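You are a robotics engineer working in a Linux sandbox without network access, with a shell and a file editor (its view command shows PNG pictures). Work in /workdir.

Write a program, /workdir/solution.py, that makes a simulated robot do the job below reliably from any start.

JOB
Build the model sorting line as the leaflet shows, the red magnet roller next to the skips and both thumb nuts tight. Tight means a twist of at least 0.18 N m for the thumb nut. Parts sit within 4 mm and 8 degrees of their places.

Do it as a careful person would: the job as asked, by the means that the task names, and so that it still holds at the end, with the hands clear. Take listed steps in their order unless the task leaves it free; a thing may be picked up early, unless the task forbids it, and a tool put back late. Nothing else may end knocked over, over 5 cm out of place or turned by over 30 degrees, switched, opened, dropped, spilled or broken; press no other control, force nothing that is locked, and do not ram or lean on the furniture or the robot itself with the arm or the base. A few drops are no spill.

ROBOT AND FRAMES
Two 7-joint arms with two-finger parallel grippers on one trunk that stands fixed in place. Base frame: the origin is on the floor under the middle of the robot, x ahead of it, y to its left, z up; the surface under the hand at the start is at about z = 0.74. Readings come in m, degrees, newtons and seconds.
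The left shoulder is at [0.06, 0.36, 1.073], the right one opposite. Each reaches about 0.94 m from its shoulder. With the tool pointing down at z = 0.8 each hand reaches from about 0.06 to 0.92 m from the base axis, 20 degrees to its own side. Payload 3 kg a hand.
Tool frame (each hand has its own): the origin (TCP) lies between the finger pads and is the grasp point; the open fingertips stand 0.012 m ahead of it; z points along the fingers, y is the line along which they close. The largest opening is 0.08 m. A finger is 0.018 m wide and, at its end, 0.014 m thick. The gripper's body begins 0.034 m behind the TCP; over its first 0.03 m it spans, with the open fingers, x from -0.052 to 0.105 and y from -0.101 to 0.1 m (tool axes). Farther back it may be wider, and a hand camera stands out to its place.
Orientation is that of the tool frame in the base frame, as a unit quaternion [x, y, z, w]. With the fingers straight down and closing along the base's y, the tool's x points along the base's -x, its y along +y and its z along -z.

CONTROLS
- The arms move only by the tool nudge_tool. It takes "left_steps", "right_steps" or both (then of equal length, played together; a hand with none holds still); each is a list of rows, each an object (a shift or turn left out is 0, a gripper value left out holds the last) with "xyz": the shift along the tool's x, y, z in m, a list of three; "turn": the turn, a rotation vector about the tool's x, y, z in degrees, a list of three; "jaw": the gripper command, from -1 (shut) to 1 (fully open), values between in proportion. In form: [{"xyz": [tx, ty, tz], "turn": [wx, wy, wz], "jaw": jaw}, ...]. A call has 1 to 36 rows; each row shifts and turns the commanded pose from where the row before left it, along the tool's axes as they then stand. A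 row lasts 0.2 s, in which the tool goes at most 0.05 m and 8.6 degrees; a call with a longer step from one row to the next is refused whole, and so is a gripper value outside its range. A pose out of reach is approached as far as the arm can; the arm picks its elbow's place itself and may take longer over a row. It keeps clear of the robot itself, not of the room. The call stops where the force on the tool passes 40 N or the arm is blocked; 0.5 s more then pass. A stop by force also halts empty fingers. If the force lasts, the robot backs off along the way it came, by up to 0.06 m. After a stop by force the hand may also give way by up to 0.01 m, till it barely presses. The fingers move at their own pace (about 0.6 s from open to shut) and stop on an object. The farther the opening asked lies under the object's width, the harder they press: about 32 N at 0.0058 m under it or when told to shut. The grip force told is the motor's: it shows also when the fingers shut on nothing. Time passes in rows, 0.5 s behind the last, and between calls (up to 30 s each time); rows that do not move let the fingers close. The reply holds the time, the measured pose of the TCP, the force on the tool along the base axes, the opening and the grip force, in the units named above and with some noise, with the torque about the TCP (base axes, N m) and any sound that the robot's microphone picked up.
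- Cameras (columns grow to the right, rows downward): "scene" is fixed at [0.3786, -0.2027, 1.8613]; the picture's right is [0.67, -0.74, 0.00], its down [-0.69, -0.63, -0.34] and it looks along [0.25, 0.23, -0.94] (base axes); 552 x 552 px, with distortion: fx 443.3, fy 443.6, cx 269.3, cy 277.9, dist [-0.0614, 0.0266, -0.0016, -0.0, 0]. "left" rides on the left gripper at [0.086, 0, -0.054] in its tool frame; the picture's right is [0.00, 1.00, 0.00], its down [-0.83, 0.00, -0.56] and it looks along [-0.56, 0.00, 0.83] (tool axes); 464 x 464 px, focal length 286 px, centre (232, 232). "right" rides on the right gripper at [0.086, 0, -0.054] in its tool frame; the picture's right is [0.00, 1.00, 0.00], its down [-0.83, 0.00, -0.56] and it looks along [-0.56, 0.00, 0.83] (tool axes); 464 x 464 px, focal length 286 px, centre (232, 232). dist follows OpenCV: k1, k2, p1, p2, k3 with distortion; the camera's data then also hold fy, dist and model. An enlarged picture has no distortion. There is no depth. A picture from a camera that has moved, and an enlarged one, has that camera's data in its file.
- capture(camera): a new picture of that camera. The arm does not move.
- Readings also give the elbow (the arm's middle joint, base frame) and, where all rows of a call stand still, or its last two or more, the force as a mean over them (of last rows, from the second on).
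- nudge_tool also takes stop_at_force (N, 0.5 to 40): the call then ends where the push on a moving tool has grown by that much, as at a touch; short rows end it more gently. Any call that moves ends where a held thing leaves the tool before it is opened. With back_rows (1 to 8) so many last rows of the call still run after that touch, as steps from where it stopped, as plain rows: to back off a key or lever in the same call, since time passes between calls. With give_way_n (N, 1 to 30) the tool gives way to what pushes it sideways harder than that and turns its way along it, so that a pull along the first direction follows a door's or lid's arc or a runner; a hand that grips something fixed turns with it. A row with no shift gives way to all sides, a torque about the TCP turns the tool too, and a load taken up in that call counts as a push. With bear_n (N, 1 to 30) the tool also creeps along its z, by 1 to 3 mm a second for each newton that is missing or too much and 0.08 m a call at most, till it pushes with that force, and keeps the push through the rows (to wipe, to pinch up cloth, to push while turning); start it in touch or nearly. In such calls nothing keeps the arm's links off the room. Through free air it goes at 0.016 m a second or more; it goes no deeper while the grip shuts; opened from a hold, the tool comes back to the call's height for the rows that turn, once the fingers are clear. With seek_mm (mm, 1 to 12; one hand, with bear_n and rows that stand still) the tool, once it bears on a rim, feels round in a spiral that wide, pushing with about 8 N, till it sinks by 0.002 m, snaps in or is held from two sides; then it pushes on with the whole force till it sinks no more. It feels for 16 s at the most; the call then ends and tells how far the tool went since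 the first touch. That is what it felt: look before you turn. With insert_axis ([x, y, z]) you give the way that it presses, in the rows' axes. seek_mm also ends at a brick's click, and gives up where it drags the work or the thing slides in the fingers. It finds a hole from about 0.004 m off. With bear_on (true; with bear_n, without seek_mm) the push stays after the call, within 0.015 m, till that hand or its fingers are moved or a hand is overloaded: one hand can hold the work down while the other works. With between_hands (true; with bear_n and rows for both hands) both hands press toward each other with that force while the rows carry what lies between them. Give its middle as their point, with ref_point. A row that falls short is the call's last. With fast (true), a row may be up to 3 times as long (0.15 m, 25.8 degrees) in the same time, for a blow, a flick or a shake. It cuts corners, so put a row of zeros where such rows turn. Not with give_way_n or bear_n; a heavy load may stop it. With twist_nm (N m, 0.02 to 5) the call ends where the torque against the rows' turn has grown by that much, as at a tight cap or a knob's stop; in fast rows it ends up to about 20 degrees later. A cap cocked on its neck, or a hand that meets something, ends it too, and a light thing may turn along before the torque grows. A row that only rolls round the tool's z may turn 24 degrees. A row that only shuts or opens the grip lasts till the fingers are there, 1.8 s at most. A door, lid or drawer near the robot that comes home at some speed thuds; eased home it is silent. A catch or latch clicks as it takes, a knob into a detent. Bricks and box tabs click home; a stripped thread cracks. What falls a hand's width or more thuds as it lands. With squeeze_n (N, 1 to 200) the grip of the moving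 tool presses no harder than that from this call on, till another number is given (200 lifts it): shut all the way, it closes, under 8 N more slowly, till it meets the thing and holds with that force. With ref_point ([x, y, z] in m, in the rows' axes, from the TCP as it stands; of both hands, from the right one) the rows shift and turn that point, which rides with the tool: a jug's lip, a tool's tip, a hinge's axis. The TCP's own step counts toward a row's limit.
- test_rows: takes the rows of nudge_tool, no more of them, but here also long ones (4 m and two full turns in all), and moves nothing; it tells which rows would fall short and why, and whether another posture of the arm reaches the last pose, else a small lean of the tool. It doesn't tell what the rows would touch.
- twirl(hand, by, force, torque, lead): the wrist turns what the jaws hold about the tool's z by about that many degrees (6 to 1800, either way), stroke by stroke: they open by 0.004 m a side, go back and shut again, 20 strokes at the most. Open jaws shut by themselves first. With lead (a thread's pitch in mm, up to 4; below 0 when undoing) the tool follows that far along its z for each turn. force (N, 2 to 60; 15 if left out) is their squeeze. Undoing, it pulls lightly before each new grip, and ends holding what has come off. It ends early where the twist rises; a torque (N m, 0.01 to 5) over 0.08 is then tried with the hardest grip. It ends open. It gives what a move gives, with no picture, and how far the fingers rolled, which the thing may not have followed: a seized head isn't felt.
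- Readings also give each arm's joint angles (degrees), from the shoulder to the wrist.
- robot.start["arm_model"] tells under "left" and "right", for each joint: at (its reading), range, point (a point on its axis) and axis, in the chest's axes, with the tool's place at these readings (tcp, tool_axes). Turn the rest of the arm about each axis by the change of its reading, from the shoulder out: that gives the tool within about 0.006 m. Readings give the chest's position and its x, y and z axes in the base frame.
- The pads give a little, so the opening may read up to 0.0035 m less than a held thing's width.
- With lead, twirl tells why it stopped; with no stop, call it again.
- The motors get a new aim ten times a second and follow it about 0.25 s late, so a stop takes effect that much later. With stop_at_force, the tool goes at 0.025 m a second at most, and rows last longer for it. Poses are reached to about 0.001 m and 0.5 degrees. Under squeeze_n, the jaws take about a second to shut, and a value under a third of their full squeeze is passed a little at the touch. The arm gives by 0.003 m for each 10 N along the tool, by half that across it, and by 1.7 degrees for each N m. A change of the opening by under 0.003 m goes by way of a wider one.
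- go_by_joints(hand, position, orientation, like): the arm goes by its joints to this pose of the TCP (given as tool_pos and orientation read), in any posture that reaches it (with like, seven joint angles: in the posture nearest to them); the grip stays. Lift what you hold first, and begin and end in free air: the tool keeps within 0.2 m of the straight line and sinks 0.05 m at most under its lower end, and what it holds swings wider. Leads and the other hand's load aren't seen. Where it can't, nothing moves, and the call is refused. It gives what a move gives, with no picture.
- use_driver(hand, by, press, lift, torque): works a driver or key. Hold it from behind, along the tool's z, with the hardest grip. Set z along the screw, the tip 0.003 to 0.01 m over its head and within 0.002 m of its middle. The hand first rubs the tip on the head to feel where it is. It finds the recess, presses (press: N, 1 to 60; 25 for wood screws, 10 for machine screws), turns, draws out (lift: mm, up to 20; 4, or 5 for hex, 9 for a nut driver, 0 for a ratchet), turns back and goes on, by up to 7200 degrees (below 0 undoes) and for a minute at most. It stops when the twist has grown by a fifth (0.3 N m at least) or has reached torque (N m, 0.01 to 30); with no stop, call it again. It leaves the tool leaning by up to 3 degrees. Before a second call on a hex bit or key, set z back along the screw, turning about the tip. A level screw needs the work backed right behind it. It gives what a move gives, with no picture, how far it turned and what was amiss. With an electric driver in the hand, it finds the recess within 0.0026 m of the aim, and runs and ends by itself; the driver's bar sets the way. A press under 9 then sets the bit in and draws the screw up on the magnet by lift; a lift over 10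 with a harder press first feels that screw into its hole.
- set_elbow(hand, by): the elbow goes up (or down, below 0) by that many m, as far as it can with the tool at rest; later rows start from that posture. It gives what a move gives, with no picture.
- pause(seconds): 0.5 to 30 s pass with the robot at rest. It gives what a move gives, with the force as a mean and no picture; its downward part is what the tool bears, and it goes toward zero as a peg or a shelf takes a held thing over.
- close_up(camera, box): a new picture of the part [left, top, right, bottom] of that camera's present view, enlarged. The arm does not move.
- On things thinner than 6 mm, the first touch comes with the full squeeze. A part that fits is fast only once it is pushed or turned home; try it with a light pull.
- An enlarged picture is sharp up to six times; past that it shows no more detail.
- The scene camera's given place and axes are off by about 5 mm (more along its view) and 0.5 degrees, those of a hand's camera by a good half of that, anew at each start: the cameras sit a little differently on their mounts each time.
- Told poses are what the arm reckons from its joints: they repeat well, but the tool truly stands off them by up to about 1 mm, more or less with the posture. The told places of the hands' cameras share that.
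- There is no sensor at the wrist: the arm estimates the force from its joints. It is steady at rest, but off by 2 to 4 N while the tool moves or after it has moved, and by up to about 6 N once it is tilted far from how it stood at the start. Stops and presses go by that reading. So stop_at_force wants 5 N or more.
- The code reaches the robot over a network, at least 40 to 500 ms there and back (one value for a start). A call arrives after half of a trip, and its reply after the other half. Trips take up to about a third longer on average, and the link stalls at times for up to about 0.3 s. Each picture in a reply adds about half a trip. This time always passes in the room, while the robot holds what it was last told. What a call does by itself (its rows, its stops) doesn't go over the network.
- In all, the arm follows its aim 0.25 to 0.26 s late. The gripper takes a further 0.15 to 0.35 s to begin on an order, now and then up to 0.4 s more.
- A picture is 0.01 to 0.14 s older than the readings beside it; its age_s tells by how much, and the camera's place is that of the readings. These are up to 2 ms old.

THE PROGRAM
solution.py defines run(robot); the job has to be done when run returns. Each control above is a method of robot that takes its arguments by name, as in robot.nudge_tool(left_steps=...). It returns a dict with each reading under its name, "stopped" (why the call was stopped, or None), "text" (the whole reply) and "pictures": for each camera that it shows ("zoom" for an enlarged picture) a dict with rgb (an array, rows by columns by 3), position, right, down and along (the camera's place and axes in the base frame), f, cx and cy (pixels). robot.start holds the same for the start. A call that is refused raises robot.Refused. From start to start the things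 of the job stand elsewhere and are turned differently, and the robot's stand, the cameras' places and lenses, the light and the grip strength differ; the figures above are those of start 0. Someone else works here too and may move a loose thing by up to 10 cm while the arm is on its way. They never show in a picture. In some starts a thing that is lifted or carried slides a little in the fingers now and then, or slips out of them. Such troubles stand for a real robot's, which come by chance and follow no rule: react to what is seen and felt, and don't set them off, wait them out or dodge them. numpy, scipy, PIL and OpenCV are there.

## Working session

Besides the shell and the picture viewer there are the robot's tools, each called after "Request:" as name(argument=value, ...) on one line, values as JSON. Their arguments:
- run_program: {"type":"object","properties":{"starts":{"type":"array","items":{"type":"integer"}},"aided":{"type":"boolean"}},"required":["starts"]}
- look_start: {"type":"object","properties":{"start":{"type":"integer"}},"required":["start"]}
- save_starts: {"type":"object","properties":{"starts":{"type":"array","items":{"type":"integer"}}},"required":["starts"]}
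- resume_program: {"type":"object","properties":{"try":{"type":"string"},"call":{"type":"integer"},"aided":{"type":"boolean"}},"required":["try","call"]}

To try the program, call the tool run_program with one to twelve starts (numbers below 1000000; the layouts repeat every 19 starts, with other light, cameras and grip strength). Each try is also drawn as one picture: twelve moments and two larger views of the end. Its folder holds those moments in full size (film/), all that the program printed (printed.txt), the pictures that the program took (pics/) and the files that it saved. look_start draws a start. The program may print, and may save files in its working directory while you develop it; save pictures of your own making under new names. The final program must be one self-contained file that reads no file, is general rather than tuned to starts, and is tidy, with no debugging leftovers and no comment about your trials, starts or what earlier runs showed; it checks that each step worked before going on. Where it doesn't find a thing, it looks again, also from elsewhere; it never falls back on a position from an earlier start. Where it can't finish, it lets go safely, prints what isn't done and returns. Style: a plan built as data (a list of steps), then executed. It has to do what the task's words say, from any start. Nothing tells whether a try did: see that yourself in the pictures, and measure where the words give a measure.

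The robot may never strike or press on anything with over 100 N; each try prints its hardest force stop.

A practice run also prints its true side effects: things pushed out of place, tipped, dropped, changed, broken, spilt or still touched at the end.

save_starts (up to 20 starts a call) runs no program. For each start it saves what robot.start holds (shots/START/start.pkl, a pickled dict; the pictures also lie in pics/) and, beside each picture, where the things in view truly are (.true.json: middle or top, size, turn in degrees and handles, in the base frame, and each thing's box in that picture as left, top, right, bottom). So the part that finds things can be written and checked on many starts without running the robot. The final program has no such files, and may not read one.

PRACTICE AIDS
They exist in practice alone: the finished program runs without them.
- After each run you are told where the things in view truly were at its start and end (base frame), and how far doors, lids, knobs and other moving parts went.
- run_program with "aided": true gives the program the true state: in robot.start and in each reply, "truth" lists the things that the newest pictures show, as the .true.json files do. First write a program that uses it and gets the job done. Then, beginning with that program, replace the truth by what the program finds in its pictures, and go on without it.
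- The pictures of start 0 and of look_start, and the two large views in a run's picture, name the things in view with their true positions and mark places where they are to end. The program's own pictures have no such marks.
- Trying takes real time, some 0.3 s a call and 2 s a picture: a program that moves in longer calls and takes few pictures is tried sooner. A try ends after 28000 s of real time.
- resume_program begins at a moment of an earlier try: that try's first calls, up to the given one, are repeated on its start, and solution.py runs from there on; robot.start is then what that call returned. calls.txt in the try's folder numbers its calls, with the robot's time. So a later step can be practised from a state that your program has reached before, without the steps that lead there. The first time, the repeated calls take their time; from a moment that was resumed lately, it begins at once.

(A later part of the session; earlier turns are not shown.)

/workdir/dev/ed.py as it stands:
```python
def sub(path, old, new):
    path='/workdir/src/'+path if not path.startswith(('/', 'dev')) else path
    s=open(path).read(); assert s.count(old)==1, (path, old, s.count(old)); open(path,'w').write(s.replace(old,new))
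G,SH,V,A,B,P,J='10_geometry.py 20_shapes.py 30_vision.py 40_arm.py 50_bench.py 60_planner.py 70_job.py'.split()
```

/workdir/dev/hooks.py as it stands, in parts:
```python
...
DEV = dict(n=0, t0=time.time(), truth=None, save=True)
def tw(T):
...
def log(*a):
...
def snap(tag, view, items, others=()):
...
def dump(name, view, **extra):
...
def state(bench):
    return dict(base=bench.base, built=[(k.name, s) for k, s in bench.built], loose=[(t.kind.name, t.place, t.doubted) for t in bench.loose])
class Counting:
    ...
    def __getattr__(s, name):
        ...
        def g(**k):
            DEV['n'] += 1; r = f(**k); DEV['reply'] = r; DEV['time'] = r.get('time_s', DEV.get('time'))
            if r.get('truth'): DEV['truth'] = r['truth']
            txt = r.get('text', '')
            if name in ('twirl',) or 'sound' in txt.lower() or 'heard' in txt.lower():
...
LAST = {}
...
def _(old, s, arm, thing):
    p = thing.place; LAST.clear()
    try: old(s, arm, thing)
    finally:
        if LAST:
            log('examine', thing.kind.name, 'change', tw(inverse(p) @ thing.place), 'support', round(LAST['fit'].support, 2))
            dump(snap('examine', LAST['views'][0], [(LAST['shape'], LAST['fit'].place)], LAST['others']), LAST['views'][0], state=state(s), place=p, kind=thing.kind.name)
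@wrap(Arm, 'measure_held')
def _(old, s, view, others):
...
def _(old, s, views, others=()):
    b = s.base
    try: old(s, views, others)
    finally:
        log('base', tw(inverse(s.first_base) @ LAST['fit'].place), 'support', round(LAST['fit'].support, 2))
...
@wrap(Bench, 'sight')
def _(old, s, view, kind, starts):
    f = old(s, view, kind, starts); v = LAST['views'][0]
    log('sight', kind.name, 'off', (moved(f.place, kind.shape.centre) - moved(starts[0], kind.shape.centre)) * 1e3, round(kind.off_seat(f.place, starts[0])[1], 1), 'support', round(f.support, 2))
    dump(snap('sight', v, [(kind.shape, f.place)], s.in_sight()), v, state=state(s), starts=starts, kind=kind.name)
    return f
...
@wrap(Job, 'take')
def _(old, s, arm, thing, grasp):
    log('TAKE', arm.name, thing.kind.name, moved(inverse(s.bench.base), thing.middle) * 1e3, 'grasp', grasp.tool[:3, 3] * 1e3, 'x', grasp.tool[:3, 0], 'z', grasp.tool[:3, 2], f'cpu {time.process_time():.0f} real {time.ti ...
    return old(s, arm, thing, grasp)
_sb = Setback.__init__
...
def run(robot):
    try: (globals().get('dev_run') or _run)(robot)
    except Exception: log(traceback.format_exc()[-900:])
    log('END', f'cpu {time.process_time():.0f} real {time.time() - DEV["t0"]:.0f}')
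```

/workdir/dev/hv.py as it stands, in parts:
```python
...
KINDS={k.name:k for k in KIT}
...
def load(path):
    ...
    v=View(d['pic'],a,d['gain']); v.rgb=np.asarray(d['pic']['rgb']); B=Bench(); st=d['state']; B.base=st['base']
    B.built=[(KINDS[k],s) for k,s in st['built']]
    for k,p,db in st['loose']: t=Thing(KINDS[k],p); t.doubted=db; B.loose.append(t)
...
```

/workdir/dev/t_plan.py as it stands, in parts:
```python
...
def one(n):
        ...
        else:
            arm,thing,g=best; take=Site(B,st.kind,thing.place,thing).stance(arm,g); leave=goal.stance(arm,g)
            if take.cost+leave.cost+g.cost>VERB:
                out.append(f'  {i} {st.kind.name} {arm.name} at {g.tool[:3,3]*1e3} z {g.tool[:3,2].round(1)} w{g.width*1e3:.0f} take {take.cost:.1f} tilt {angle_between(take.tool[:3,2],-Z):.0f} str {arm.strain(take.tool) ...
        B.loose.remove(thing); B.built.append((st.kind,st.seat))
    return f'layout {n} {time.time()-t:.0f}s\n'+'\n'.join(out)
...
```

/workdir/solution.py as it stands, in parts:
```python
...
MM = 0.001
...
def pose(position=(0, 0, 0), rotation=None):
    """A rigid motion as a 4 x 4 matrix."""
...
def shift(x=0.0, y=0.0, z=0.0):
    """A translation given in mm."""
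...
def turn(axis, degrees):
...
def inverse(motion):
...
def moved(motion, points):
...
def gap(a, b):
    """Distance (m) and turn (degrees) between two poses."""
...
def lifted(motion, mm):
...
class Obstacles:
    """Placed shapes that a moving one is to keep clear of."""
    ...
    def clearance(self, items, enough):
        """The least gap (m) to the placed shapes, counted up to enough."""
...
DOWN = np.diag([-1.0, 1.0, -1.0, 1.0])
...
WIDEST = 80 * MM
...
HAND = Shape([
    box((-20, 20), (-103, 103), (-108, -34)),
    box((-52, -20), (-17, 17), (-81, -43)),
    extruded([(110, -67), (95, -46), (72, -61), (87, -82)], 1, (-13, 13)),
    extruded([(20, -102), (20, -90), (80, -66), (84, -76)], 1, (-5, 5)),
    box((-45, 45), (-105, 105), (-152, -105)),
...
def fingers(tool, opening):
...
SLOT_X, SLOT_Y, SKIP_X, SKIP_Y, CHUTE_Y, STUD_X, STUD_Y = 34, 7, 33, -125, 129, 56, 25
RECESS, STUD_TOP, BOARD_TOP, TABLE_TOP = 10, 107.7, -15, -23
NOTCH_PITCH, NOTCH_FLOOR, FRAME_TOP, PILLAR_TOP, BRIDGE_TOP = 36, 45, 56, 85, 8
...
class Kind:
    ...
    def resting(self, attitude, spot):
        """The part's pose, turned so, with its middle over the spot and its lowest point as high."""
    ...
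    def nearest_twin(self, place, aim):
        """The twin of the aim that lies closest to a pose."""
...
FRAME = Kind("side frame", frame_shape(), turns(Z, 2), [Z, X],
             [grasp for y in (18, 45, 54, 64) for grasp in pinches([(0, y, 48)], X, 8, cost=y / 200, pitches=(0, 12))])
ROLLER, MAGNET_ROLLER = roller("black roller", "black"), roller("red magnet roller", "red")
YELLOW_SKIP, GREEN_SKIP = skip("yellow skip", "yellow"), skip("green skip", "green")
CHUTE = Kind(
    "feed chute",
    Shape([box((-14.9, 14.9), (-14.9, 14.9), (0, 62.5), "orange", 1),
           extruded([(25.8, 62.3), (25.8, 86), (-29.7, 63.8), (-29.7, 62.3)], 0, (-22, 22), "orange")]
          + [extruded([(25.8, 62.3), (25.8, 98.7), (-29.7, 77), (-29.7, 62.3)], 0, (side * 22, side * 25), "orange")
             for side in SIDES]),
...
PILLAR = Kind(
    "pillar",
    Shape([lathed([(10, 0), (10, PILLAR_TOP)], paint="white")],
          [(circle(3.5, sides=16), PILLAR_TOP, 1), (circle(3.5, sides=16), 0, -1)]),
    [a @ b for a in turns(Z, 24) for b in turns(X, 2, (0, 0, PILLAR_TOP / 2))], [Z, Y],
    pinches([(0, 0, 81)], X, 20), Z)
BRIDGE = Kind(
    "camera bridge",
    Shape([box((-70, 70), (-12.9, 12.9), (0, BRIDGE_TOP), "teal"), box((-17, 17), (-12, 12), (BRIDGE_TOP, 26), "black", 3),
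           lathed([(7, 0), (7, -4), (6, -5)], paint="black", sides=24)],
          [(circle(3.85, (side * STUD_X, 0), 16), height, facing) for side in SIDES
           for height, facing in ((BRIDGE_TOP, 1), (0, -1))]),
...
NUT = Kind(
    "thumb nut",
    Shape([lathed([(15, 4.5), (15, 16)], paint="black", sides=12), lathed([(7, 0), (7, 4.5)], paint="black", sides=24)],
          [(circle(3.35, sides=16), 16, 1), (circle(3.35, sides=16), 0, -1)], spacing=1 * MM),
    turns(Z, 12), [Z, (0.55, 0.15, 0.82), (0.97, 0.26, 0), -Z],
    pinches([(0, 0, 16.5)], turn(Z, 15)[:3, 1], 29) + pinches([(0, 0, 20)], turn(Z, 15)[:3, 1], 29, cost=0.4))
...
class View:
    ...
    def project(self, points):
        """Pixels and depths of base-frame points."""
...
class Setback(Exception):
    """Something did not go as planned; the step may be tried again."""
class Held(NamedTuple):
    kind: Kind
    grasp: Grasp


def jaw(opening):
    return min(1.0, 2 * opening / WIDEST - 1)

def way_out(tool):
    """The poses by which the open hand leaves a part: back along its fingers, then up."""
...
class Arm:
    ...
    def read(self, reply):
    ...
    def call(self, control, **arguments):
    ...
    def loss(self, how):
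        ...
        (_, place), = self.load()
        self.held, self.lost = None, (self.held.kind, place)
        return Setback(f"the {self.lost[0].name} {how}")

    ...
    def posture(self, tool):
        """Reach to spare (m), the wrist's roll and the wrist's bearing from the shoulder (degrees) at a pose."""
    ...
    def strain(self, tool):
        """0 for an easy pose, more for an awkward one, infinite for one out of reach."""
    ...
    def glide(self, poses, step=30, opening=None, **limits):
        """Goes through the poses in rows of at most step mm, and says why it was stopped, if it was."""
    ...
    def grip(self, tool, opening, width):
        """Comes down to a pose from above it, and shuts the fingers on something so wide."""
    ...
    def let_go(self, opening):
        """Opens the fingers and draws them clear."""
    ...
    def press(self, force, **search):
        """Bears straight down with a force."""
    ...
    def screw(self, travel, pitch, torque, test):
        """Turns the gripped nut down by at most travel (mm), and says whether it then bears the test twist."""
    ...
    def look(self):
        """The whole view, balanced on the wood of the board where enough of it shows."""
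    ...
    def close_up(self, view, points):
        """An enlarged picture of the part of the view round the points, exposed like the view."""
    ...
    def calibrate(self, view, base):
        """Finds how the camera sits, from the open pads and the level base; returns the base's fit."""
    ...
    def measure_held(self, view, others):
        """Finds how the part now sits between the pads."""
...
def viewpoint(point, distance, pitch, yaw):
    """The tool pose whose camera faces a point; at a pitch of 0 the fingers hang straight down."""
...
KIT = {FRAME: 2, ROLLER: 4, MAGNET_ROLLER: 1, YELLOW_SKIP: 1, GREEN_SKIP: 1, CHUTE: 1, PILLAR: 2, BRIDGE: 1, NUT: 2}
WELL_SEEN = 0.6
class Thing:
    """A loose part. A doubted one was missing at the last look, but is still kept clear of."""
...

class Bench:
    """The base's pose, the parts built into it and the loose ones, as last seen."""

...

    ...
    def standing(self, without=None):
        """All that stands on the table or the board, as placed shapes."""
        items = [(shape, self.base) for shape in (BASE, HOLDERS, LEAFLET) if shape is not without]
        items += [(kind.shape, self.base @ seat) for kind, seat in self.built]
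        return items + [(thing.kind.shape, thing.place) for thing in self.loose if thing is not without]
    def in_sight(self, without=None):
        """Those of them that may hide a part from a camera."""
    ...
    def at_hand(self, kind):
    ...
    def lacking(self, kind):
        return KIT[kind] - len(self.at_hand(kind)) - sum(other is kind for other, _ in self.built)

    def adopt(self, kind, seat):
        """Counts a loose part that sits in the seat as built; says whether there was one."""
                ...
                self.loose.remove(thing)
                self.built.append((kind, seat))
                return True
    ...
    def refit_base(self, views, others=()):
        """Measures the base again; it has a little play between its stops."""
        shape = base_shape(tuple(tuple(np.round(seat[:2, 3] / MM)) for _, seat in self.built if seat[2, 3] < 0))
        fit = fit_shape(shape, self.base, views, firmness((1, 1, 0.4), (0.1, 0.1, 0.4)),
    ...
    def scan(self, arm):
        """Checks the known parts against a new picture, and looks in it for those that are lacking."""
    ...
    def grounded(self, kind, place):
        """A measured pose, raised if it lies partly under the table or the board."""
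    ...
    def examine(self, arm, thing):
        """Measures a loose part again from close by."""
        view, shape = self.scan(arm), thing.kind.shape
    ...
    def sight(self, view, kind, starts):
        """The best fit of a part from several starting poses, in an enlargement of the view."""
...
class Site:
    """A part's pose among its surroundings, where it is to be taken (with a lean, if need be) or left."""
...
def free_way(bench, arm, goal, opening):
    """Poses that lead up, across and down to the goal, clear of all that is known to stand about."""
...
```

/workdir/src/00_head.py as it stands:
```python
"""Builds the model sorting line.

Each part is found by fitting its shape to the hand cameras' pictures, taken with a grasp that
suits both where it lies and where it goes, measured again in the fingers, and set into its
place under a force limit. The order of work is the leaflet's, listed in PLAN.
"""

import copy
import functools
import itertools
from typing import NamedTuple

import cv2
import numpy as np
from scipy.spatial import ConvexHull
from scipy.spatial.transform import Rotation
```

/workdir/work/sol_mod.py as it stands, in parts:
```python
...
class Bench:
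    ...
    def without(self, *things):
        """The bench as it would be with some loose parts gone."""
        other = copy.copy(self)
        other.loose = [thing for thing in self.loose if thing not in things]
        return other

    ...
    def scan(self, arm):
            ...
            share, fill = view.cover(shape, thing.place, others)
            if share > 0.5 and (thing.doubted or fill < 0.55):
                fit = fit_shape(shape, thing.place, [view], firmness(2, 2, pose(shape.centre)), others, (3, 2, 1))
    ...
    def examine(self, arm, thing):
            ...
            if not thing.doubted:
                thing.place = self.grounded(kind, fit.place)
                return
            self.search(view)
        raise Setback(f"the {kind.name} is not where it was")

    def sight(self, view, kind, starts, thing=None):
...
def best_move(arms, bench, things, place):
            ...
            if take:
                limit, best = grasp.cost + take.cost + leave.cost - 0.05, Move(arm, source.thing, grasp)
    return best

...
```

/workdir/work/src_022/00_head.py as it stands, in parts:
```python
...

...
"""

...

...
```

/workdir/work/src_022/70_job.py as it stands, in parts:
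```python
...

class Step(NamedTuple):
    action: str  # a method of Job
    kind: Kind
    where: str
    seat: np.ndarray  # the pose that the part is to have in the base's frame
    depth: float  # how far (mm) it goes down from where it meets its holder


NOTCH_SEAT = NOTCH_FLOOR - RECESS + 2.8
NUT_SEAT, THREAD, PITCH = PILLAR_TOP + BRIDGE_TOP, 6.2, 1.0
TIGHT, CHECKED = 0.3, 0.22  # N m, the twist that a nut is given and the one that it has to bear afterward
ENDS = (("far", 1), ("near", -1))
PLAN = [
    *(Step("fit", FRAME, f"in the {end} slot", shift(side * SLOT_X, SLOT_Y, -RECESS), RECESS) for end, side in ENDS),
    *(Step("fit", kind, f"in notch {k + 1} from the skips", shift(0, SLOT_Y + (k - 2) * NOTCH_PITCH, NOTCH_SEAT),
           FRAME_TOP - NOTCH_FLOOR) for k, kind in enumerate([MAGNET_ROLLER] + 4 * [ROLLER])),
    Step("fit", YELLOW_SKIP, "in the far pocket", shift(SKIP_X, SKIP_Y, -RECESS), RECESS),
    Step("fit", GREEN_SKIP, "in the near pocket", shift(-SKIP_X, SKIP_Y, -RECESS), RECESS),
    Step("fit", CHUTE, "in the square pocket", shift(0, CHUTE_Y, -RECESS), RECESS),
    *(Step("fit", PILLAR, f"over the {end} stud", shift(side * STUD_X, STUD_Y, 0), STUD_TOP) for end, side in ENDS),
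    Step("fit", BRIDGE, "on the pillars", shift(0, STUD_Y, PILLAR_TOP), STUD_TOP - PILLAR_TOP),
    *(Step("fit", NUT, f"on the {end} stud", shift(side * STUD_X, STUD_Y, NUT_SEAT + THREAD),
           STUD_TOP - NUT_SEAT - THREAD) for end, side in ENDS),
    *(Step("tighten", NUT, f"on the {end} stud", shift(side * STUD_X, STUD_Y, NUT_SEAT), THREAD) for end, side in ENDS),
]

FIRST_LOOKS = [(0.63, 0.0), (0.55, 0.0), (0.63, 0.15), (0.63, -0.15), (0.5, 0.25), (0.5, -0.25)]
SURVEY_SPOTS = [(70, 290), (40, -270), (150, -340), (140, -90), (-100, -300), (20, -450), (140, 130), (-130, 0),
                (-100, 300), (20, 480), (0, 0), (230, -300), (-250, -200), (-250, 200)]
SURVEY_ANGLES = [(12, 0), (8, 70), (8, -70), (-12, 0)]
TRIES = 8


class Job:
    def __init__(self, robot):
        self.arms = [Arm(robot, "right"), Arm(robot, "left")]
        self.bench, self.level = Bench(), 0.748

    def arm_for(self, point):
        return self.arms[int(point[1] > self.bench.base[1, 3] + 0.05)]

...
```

```bash
cd /workdir/dev && cat > /tmp/e5.py <<'EOF'
import sys; sys.path.insert(0,'/workdir/dev')
from ed import *
sub(P, '''    grasp: Grasp


def best_move''','''    grasp: Grasp
    cost: float


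def best_move''')
sub(P, '''                limit, best = grasp.cost + take.cost + leave.cost - 0.05, Move(arm, source.thing, grasp)
''','''                best = Move(arm, source.thing, grasp, grasp.cost + take.cost + leave.cost)
                limit = best.cost - 0.05
''')
sub(B, '''        """Measures a loose part again from close by."""''', '''        """Measures a loose part again from close by, and says whether it was still there."""''')
sub(B, '''                thing.place = self.grounded(kind, fit.place)
                return
            self.search(view)
        raise Setback(f"the {kind.name} is not where it was")
''','''                thing.place = self.grounded(kind, fit.place)
                return True
            self.search(view)
        return False
''')
sub(B, "if share > 0.5 and (thing.doubted or fill < 0.55):", "if share > 0.5 and view.project(thing.middle)[1] < 0.4 and (thing.doubted or fill < 0.55):")
sub(A, '''        self.held, self.lost = None, (self.held.kind, place)''', '''        self.held, self.lost = None, (self.held.kind, place)''')
s=open('/workdir/src/70_job.py').read()
head=s[:s.index('class Step')]
open('/workdir/src/70_job.py','w').write(head+'''class Step(NamedTuple):
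    stage: int  # the leaflet's number
    action: str  # a method of Job
    kind: Kind
    where: str
    seat: np.ndarray  # the pose that the part is to have in the base's frame
    depth: float  # how far (mm) it goes down from where it meets its holder


NOTCH_SEAT = NOTCH_FLOOR - RECESS + 2.8
NUT_SEAT, THREAD, PITCH = PILLAR_TOP + BRIDGE_TOP, 6.2, 1.0
TIGHT, CHECKED = 0.3, 0.22  # N m, the twist that a nut is given and the one that it has to bear afterward
ENDS = (("far", 1), ("near", -1))
PLAN = [
    *(Step(2, "fit", FRAME, f"in the {end} slot", shift(side * SLOT_X, SLOT_Y, -RECESS), RECESS) for end, side in ENDS),
    *(Step(3, "fit", kind, f"in notch {k + 1} from the skips", shift(0, SLOT_Y + (k - 2) * NOTCH_PITCH, NOTCH_SEAT),
           FRAME_TOP - NOTCH_FLOOR) for k, kind in enumerate([MAGNET_ROLLER] + 4 * [ROLLER])),
    Step(4, "fit", YELLOW_SKIP, "in the far pocket", shift(SKIP_X, SKIP_Y, -RECESS), RECESS),
    Step(4, "fit", GREEN_SKIP, "in the near pocket", shift(-SKIP_X, SKIP_Y, -RECESS), RECESS),
    Step(4, "fit", CHUTE, "in the square pocket", shift(0, CHUTE_Y, -RECESS), RECESS),
    *(Step(5, "fit", PILLAR, f"over the {end} stud", shift(side * STUD_X, STUD_Y, 0), STUD_TOP) for end, side in ENDS),
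    Step(6, "fit", BRIDGE, "on the pillars", shift(0, STUD_Y, PILLAR_TOP), STUD_TOP - PILLAR_TOP),
    *(Step(7, "fit", NUT, f"on the {end} stud", shift(side * STUD_X, STUD_Y, NUT_SEAT + THREAD),
           STUD_TOP - NUT_SEAT - THREAD) for end, side in ENDS),
    *(Step(7, "tighten", NUT, f"on the {end} stud", shift(side * STUD_X, STUD_Y, NUT_SEAT), THREAD) for end, side in ENDS),
]

FIRST_LOOKS = [(0.63, 0.0), (0.55, 0.0), (0.63, 0.15), (0.63, -0.15), (0.5, 0.25), (0.5, -0.25)]
SURVEY_SPOTS = [(70, 290), (40, -270), (150, -340), (140, -90), (-100, -300), (20, -450), (140, 130), (-130, 0),
                (-100, 300), (20, 480), (0, 0), (230, -300), (-250, -200), (-250, 200)]
SURVEY_ANGLES = [(12, 0), (8, 70), (8, -70), (-12, 0)]
AWKWARD = 4.0  # the cost of a move from which on it pays to make room for it
TRIES = 10


class Impasse(Exception):
    """The job cannot be finished."""


class Job:
    def __init__(self, robot):
        self.arms = [Arm(robot, "right"), Arm(robot, "left")]
        self.bench, self.level = Bench(), 0.748
        self.todo, self.setbacks, self.not_found = list(PLAN), [], 0

    def arm_for(self, point):
        return self.arms[int(point[1] > self.bench.base[1, 3] + 0.05)]

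    def holder(self):
        return next((arm for arm in self.arms if arm.held), None)

    # -- getting about --------------------------------------------------------

    def travel(self, arm, goal, opening=None, within=4):
        for other in self.arms:
            if other is not arm:
                self.park(other)
        arm.move(free_way(self.bench, arm, goal, max(arm.opening, opening or 0)), within, opening=opening)

    def park(self, arm):
        rest = pose((0.42, arm.side * 0.53, self.level + 0.26)) @ DOWN
        if gap(arm.tool, rest)[0] > 0.03:
            arm.move(free_way(self.bench, arm, rest, arm.opening), within=10, step=35)

    def face(self, arm, point, distance, pitch, yaw):
        """Points an open hand's camera at a point, more aslant if it is far off; says if that could be done."""
        for slant in (0, 12, 24, 36):
            tool = viewpoint(point, distance, pitch - slant, yaw)
            crowded = self.bench.base is not None and Obstacles(self.bench.standing()).clearance(
                [(HAND, tool), *fingers(tool, WIDEST)], 25 * MM) < 25 * MM
            if arm.strain(tool) < 1 and not crowded:
                with contextlib.suppress(Setback):
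                    self.travel(arm, tool, WIDEST, within=10)
                    return True
        return False

    # -- finding things -------------------------------------------------------

    def get_bearings(self):
        """Finds the base with each camera, calibrates the camera on it, and makes the arms agree on it."""
        first, second = self.arms
        if not self.find_base(first):
            raise Impasse("the base was not found")
        base = self.bench.base
        if not self.find_base(second):
            raise Impasse("the second camera did not find the base")
        second.offset = base[:3, 3] - self.bench.base[:3, 3]
        second.call("pause", seconds=0.5)
        self.bench.base = self.bench.first_base = base

    def find_base(self, arm):
        """Looks for the base from one spot after another, and says whether it was found."""
        bench, mount = self.bench, arm.mount
        for spot in ([] if bench.base is None else [bench.base[:2, 3]]) + FIRST_LOOKS:
            for _ in range(2):
                view = self.face(arm, (*spot, self.level), 0.31, 8, 0) and arm.look()
                rough = bench.find_base(view, self.level) if view else None
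                if rough is None:
                    break
                if np.linalg.norm(rough[:2, 3] - spot) < 0.075:
                    fit = arm.calibrate(view, rough)
                    if fit.support > 0.83:
                        bench.base = bench.first_base = fit.place
                        self.level = moved(fit.place, Z * BOARD_TOP * MM)[2]
                        return True
                    arm.mount = mount
                spot = rough[:2, 3]
        return False

    def survey(self, kinds, angles):
        """Looks from one spot after another, first where a part was last, until none of the kinds is lacking."""
        bench = self.bench
        for pitch, yaw in angles:
            last = [thing.middle for thing in bench.loose if thing.doubted and thing.kind in kinds]
            for point in last + [moved(bench.base, np.array([x, y, 0]) * MM) for x, y in SURVEY_SPOTS]:
                if not any(bench.lacking(kind) for kind in kinds):
                    return
                arm = self.arm_for(point)
                if self.face(arm, np.r_[point[:2], self.level + 0.015], 0.3, pitch, yaw):
                    bench.scan(arm)

    def look_closer(self, thing):
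        arm = self.arm_for(thing.middle)
        if thing in self.bench.loose and any(self.face(arm, thing.middle, distance, 0, 0) for distance in (0.2, 0.26)):
            self.bench.examine(arm, thing)

    def take_stock(self, kind):
        """Looks for all that has gone missing, and at length for a kind of which none is at hand."""
        bench = self.bench
        for thing in [thing for thing in bench.loose if thing.doubted]:
            self.look_closer(thing)
        if sum(map(bench.lacking, KIT)) > self.not_found:
            self.survey(KIT, SURVEY_ANGLES[:1])
        for angle in SURVEY_ANGLES[::-1]:
            if not bench.at_hand(kind):
                self.survey([kind], [angle])
        bench.loose = [thing for thing in bench.loose if not thing.doubted]
        self.not_found = sum(map(bench.lacking, KIT))
        if not bench.at_hand(kind):
            raise Impasse(f"no {kind.name} is to be found")

    # -- taking ---------------------------------------------------------------

    def choose(self, step):
        """The move that serves a step best. Where another part hinders it, that one is dealt with first."""
        bench, seat = self.bench, self.bench.base @ step.seat
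        in_way = bench.in_way(step.kind, seat)
        things = [thing for thing in in_way if thing.kind is step.kind][:1] or bench.at_hand(step.kind)
        for thing in in_way:
            if thing not in things:
                self.make_room(thing, step)
                raise Setback(f"the {thing.kind.name} lies where the {step.kind.name} goes")
        move = best_move(self.arms, bench, things, seat)
        if move is None or move.cost > AWKWARD:
            spots = [seat[:3, 3]] + [thing.middle for thing in things]
            near = {np.linalg.norm(other.middle - spots, axis=1).min(): other for other in bench.loose if other not in things}
            for other in (near[distance] for distance in sorted(near) if distance < 0.16):
                easier = best_move(self.arms, bench.without(other), things, seat)
                if easier and (move is None or easier.cost < move.cost - 2) and self.make_room(other, step):
                    raise Setback(f"the {other.kind.name} was in the way")
        if move is None:
            for thing in things:
                self.look_closer(thing)
            raise Setback(f"no {step.kind.name} can be taken")
        return move

    def make_room(self, thing, step):
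        """Puts a part's own step first, if that belongs to the same stage, or the part aside; says if either can be."""
        for other in self.todo:
            if other.kind is thing.kind is not step.kind and other.stage == step.stage and len(self.setbacks) < 3:
                self.todo.insert(0, self.todo.pop(self.todo.index(other)))
                return True
        for place in self.bench.spare_places(thing.kind, [Z, thing.place[2, :3]]):
            move = best_move(self.arms, self.bench, [thing], place)
            if move:
                self.take(move)
                self.put_down(move.arm, [place])
                return True
        return False

    def take(self, move):
        (arm, thing, grasp, _), bench, kind = move, self.bench, move.thing.kind
        for looks in range(4):
            stance = Site(bench, kind, thing.place, thing, margin=2).stance(arm, grasp)
            if stance is None:
                raise Setback(f"there is no room to take the {kind.name}")
            distance, angle = gap(arm.tool, way_out(stance.tool)[1])
            if looks and distance < 12 * MM and angle < 12:
                break
            self.travel(arm, way_out(stance.tool)[1], stance.opening)
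            if not bench.examine(arm, thing):
                raise Setback(f"the {kind.name} is not where it was")
        else:
            raise Setback(f"the {kind.name} is seen in a new place at each look")
        arm.grip(stance.tool, stance.opening, grasp.width)
        bench.loose.remove(thing)
        arm.held = Held(kind, grasp)
        arm.glide([lifted(arm.tool, mm) for mm in (3, 7, 12, 20, 35, 50)])
        arm.measure_held(arm.look(), bench.in_sight())

    def put_down(self, arm, places=()):
        """Sets the held part down at one of the places, or else wherever there is room."""
        bench, (kind, grasp) = self.bench, arm.held
        for place in itertools.chain(places, bench.spare_places(kind, kind.rests)):
            stance = Site(bench, kind, place, margin=1).stance(arm, grasp)
            if stance:
                self.travel(arm, lifted(stance.tool, 20))
                arm.glide([lifted(stance.tool, -8)], step=3, stop_at_force=6)
                (_, place), = arm.load()
                bench.loose.append(Thing(kind, place, doubted=True))
                arm.let_go(stance.opening)
                return
        raise Setback(f"there is no place to put the {kind.name} down")

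    # -- setting in -----------------------------------------------------------

    def seating(self, arm, step, swing=180):
        kind, grasp = arm.held
        stance = Site(self.bench, kind, self.bench.base @ step.seat, margin=1).stance(arm, grasp, swing=swing)
        if stance is None:
            self.put_down(arm)
            raise Setback(f"the {kind.name} sat wrong in the fingers")
        return stance

    def aim(self, arm, step):
        """Brings the part over its holder, measures both in one view, and returns the stance that seats it."""
        bench, astray = self.bench, "the base was not where it had been"
        self.travel(arm, lifted(self.seating(arm, step).tool, step.depth + 22))
        view = arm.look()
        arm.measure_held(view, bench.in_sight())
        holder = moved(bench.base @ lifted(step.seat, step.depth), step.kind.shape.corners * (1, 1, 0))
        if not bench.refit_base([view, arm.close_up(view, holder)], arm.load()) and astray not in self.setbacks:
            self.find_base(next(other for other in self.arms if other is not arm))
            raise Setback(astray)
        return self.seating(arm, step, swing=20)

    def lower(self, arm, step, stance):
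        """Lowers the part into its holder, feeling for the way in where it is blocked."""
        def above_seat():
            (_, place), = arm.load()
            return (place[2, 3] - self.bench.base[2, 3] - step.seat[2, 3]) / MM

        def target(height):
            """The seating pose at a height, shifted so that the part's foot is right in spite of the wrist's lag."""
            lag = (arm.tool[:3, :3] - stance.tool[:3, :3]) @ moved(inverse(stance.tool), stance.place[:3, 3])
            return pose(-lag * (1, 1, 0) / 2) @ lifted(stance.tool, height)

        arm.move([lifted(stance.tool, step.depth + 9)], step=10)
        arm.move([target(step.depth + 3)], within=1, step=3)
        for height, pace in [(step.depth - 7, 2), (6, 5)] * (step.depth > 15) + [(-1.5, 2)]:
            if above_seat() < height + 1:
                continue
            blocked = arm.glide([target(height)], step=pace, stop_at_force=8)
            for search in ({}, {"seek_mm": 3}, {}):
                if blocked and above_seat() > max(height, 0) + 2.2:
                    arm.press(8, **search)
            if above_seat() > max(height, 0) + 2.2:
                arm.glide([lifted(arm.tool, step.depth + 12 - above_seat())], step=5)
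                raise Setback(f"the {step.kind.name} does not go in")

    def confirm(self, arm, step, thing):
        """Checks by eye that the part stays in its seat with the hand clear."""
        bench, kind, place = self.bench, step.kind, thing.place
        starts = [kind.nearest_twin(place, bench.base @ step.seat), place, lifted(place, 4)]
        fit = bench.sight(arm.look(), kind, starts, thing)
        thing.place, thing.doubted = fit.place, fit.support < WELL_SEEN
        if not bench.adopt(kind, step.seat):
            raise Setback(f"the {kind.name} is not seen {step.where}")

    # -- the plan's actions ---------------------------------------------------

    def fit(self, step):
        bench, arm = self.bench, self.holder()
        if arm and (arm.held.kind is not step.kind or len(self.setbacks) % 4 == 3):
            self.put_down(arm)
        if self.holder() is None:
            self.take_stock(step.kind)
            if bench.adopt(step.kind, step.seat):
                return
            self.take(self.choose(step))
        arm = self.holder()
        stance = self.aim(arm, step)
        self.lower(arm, step, stance)
        (_, place), = arm.load()
        bench.loose.append(Thing(step.kind, place, doubted=True))
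        arm.let_go(stance.opening)
        self.confirm(arm, step, bench.loose[-1])

    def tighten(self, step):
        """Runs a nut down its stud, and checks that it ends on the bridge and bears the twist."""
        def height():
            seat = bench.base @ step.seat
            starts = [lifted(seat, mm) @ turn(Z, yaw) for mm in (0, THREAD / 2, THREAD) for yaw in (0, 15)]
            fit = bench.without(nut).sight(arm.look(), NUT, starts)
            if fit.support < WELL_SEEN:
                raise Setback(f"the {NUT.name} is not seen {step.where}")
            return float(np.clip((fit.place[2, 3] - seat[2, 3]) / MM, 0, THREAD))

        def grip_at(mm):
            tools = lifted(bench.base @ step.seat, mm) @ NUT.twins @ grasp.tool
            return min(tools, key=lambda tool: abs(arm.posture(tool)[1]))

        bench, arm = self.bench, self.arms[len(self.setbacks) // 2 % 2]
        grasp = min(NUT.grasps, key=lambda grasp: grasp.cost)
        opening = grasp.width + 11 * MM
        nut = min(bench.built, key=lambda part: gap(part.seat, step.seat)[0])
        self.travel(arm, way_out(grip_at(THREAD))[1], opening)
        bench.refit_base([arm.look()])
        above = height()
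        arm.grip(grip_at(above), opening, grasp.width)
        try:
            tight = arm.screw(above + 1.5, PITCH, TIGHT, CHECKED)
        finally:
            arm.let_go(opening)
        if height() > 2 or not tight:
            raise Setback(f"the {NUT.name} {step.where} is not tight")
        nut.seat = step.seat

    # -- running the plan -----------------------------------------------------

    def work(self):
        """Does the steps in turn, trying again after a setback."""
        while self.todo:
            step = self.todo[0]
            try:
                getattr(self, step.action)(step)
                self.todo, self.setbacks = self.todo[1:], []
            except Setback as setback:
                print(f"Setback: {setback}")
                self.setbacks.append(str(setback))
                self.note_losses()
                if len(self.setbacks) >= TRIES:
                    raise Impasse(setback) from setback

    def note_losses(self):
        """Expects a part that left the fingers on the ground below."""
        for arm in self.arms:
            if arm.lost:
                (kind, place), arm.lost = arm.lost, None
                spot = self.bench.floor_under(moved(place, kind.shape.centre))
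                self.bench.loose.append(Thing(kind, kind.resting(pose(rotation=place[:3, :3]), spot), doubted=True))

    def finish(self):
        """Puts down what is still held, and takes the hands away."""
        for arm in sorted(self.arms, key=lambda arm: arm.held is None):
            with contextlib.suppress(Setback):
                if arm.held:
                    self.put_down(arm)
                self.park(arm)


def run(robot):
    job = Job(robot)
    try:
        job.get_bearings()
        job.work()
    except (Impasse, Setback) as reason:
        print(f"Stopped: {reason}")
    finally:
        job.finish()
    for step in job.todo:
        print(f"Not done: {step.action} the {step.kind.name} {step.where}")
''')
sub('00_head.py', "import copy\n", "import contextlib\nimport copy\n")
sub(B, '''class Bench:
''','''class Built:
    """A part in its seat, which is a pose in the base's frame."""

    def __init__(self, kind, seat):
        self.kind, self.seat = kind, seat


class Bench:
''')
sub(B, "items += [(kind.shape, self.base @ seat) for kind, seat in self.built]", "items += [(part.kind.shape, self.base @ part.seat) for part in self.built]")
sub(B, '''        """The bench as it would be with some loose parts gone."""''','''        """The bench as it would be with some parts gone."""''')
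sub(B, '''        other.loose = [thing for thing in self.loose if thing not in things]
''','''        other.built = [part for part in self.built if part not in things]
        other.loose = [thing for thing in self.loose if thing not in things]
''')
sub(B, "sum(other is kind for other, _ in self.built)", "sum(part.kind is kind for part in self.built)")
sub(B, "self.built.append((kind, seat))", "self.built.append(Built(kind, seat))")
sub(B, "tuple(tuple(np.round(seat[:2, 3] / MM)) for _, seat in self.built if seat[2, 3] < 0)", "tuple(tuple(np.round(part.seat[:2, 3] / MM)) for part in self.built if part.seat[2, 3] < 0)")
sub('/workdir/dev/hv.py', "B.built=[(KINDS[k],s) for", "B.built=[Built(KINDS[k],s) for")
sub('/workdir/dev/t_plan.py', "B.built.append((st.kind,st.seat))", "B.built.append(Built(st.kind,st.seat))")
sub('/workdir/dev/t_plan.py', "arm,thing,g=best;", "arm,thing,g,_=best;")
H='/workdir/dev/hooks.py'
sub(H, "built=[(k.name, s) for k, s in bench.built]", "built=[(p.kind.name, p.seat) for p in bench.built]")
sub(H, '''    try: old(s, arm, thing)
    finally:
        if LAST:
            log('examine', thing.kind.name, 'change', tw(inverse(p) @ thing.place), 'support', round(LAST['fit'].support, 2))
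            dump(snap('examine', LAST['views'][0], [(LAST['shape'], LAST['fit'].place)], LAST['others']), LAST['views'][0], state=state(s), place=p, kind=thing.kind.name)
''','''    DEV['examining'] = True
    try: return old(s, arm, thing)
    finally: DEV['examining'] = False
''')
sub(H, '''    try: old(s, views, others)
''','''    try: return old(s, views, others)
''')
sub(H, '''def _(old, s, view, kind, starts):
    f = old(s, view, kind, starts); v = LAST['views'][0]
    log('sight', kind.name,''','''def _(old, s, view, kind, starts, thing=None):
    f = old(s, view, kind, starts, thing); v = LAST['views'][0]; tag = 'examine' if DEV.get('examining') else 'sight'
    log(tag, kind.name,''')
sub(H, "dump(snap('sight', v, [(kind.shape, f.place)], s.in_sight()), v, state=state(s), starts=starts, kind=kind.name)", "dump(snap(tag, v, [(kind.shape, f.place)], s.in_sight(thing)), v, state=state(s), starts=starts, place=starts[0], kind=kind.name)")
sub(H, '''def _(old, s, arm, thing, grasp):
''','''def _(old, s, move):
    arm, thing, grasp, cost = move
''')
sub(H, "'z', grasp.tool[:3, 2], f'cpu", "'z', grasp.tool[:3, 2], f'cost {cost:.1f} cpu")
sub(H, "return old(s, arm, thing, grasp)", "return old(s, move)")
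sub(H, "DEV['n'] += 1; r = f(**k)", "DEV['n'] += 1\n            if DEV['n'] > DEV.get('cap', 750): raise KeyboardInterrupt('cap')\n            r = f(**k)")
sub(H, "    except Exception: log(", "    except (Exception, KeyboardInterrupt): log(")
sub(H, "    log('END',", "    log('END', 'todo', len(DEV['job'].todo) if 'job' in DEV else '', 'sim', DEV.get('time'),")
EOF
python3 /tmp/e5.py && cd .. && ./mk.sh && python3 -m pyflakes solution.py 2>/dev/null | head
```

```text
(no output)
```

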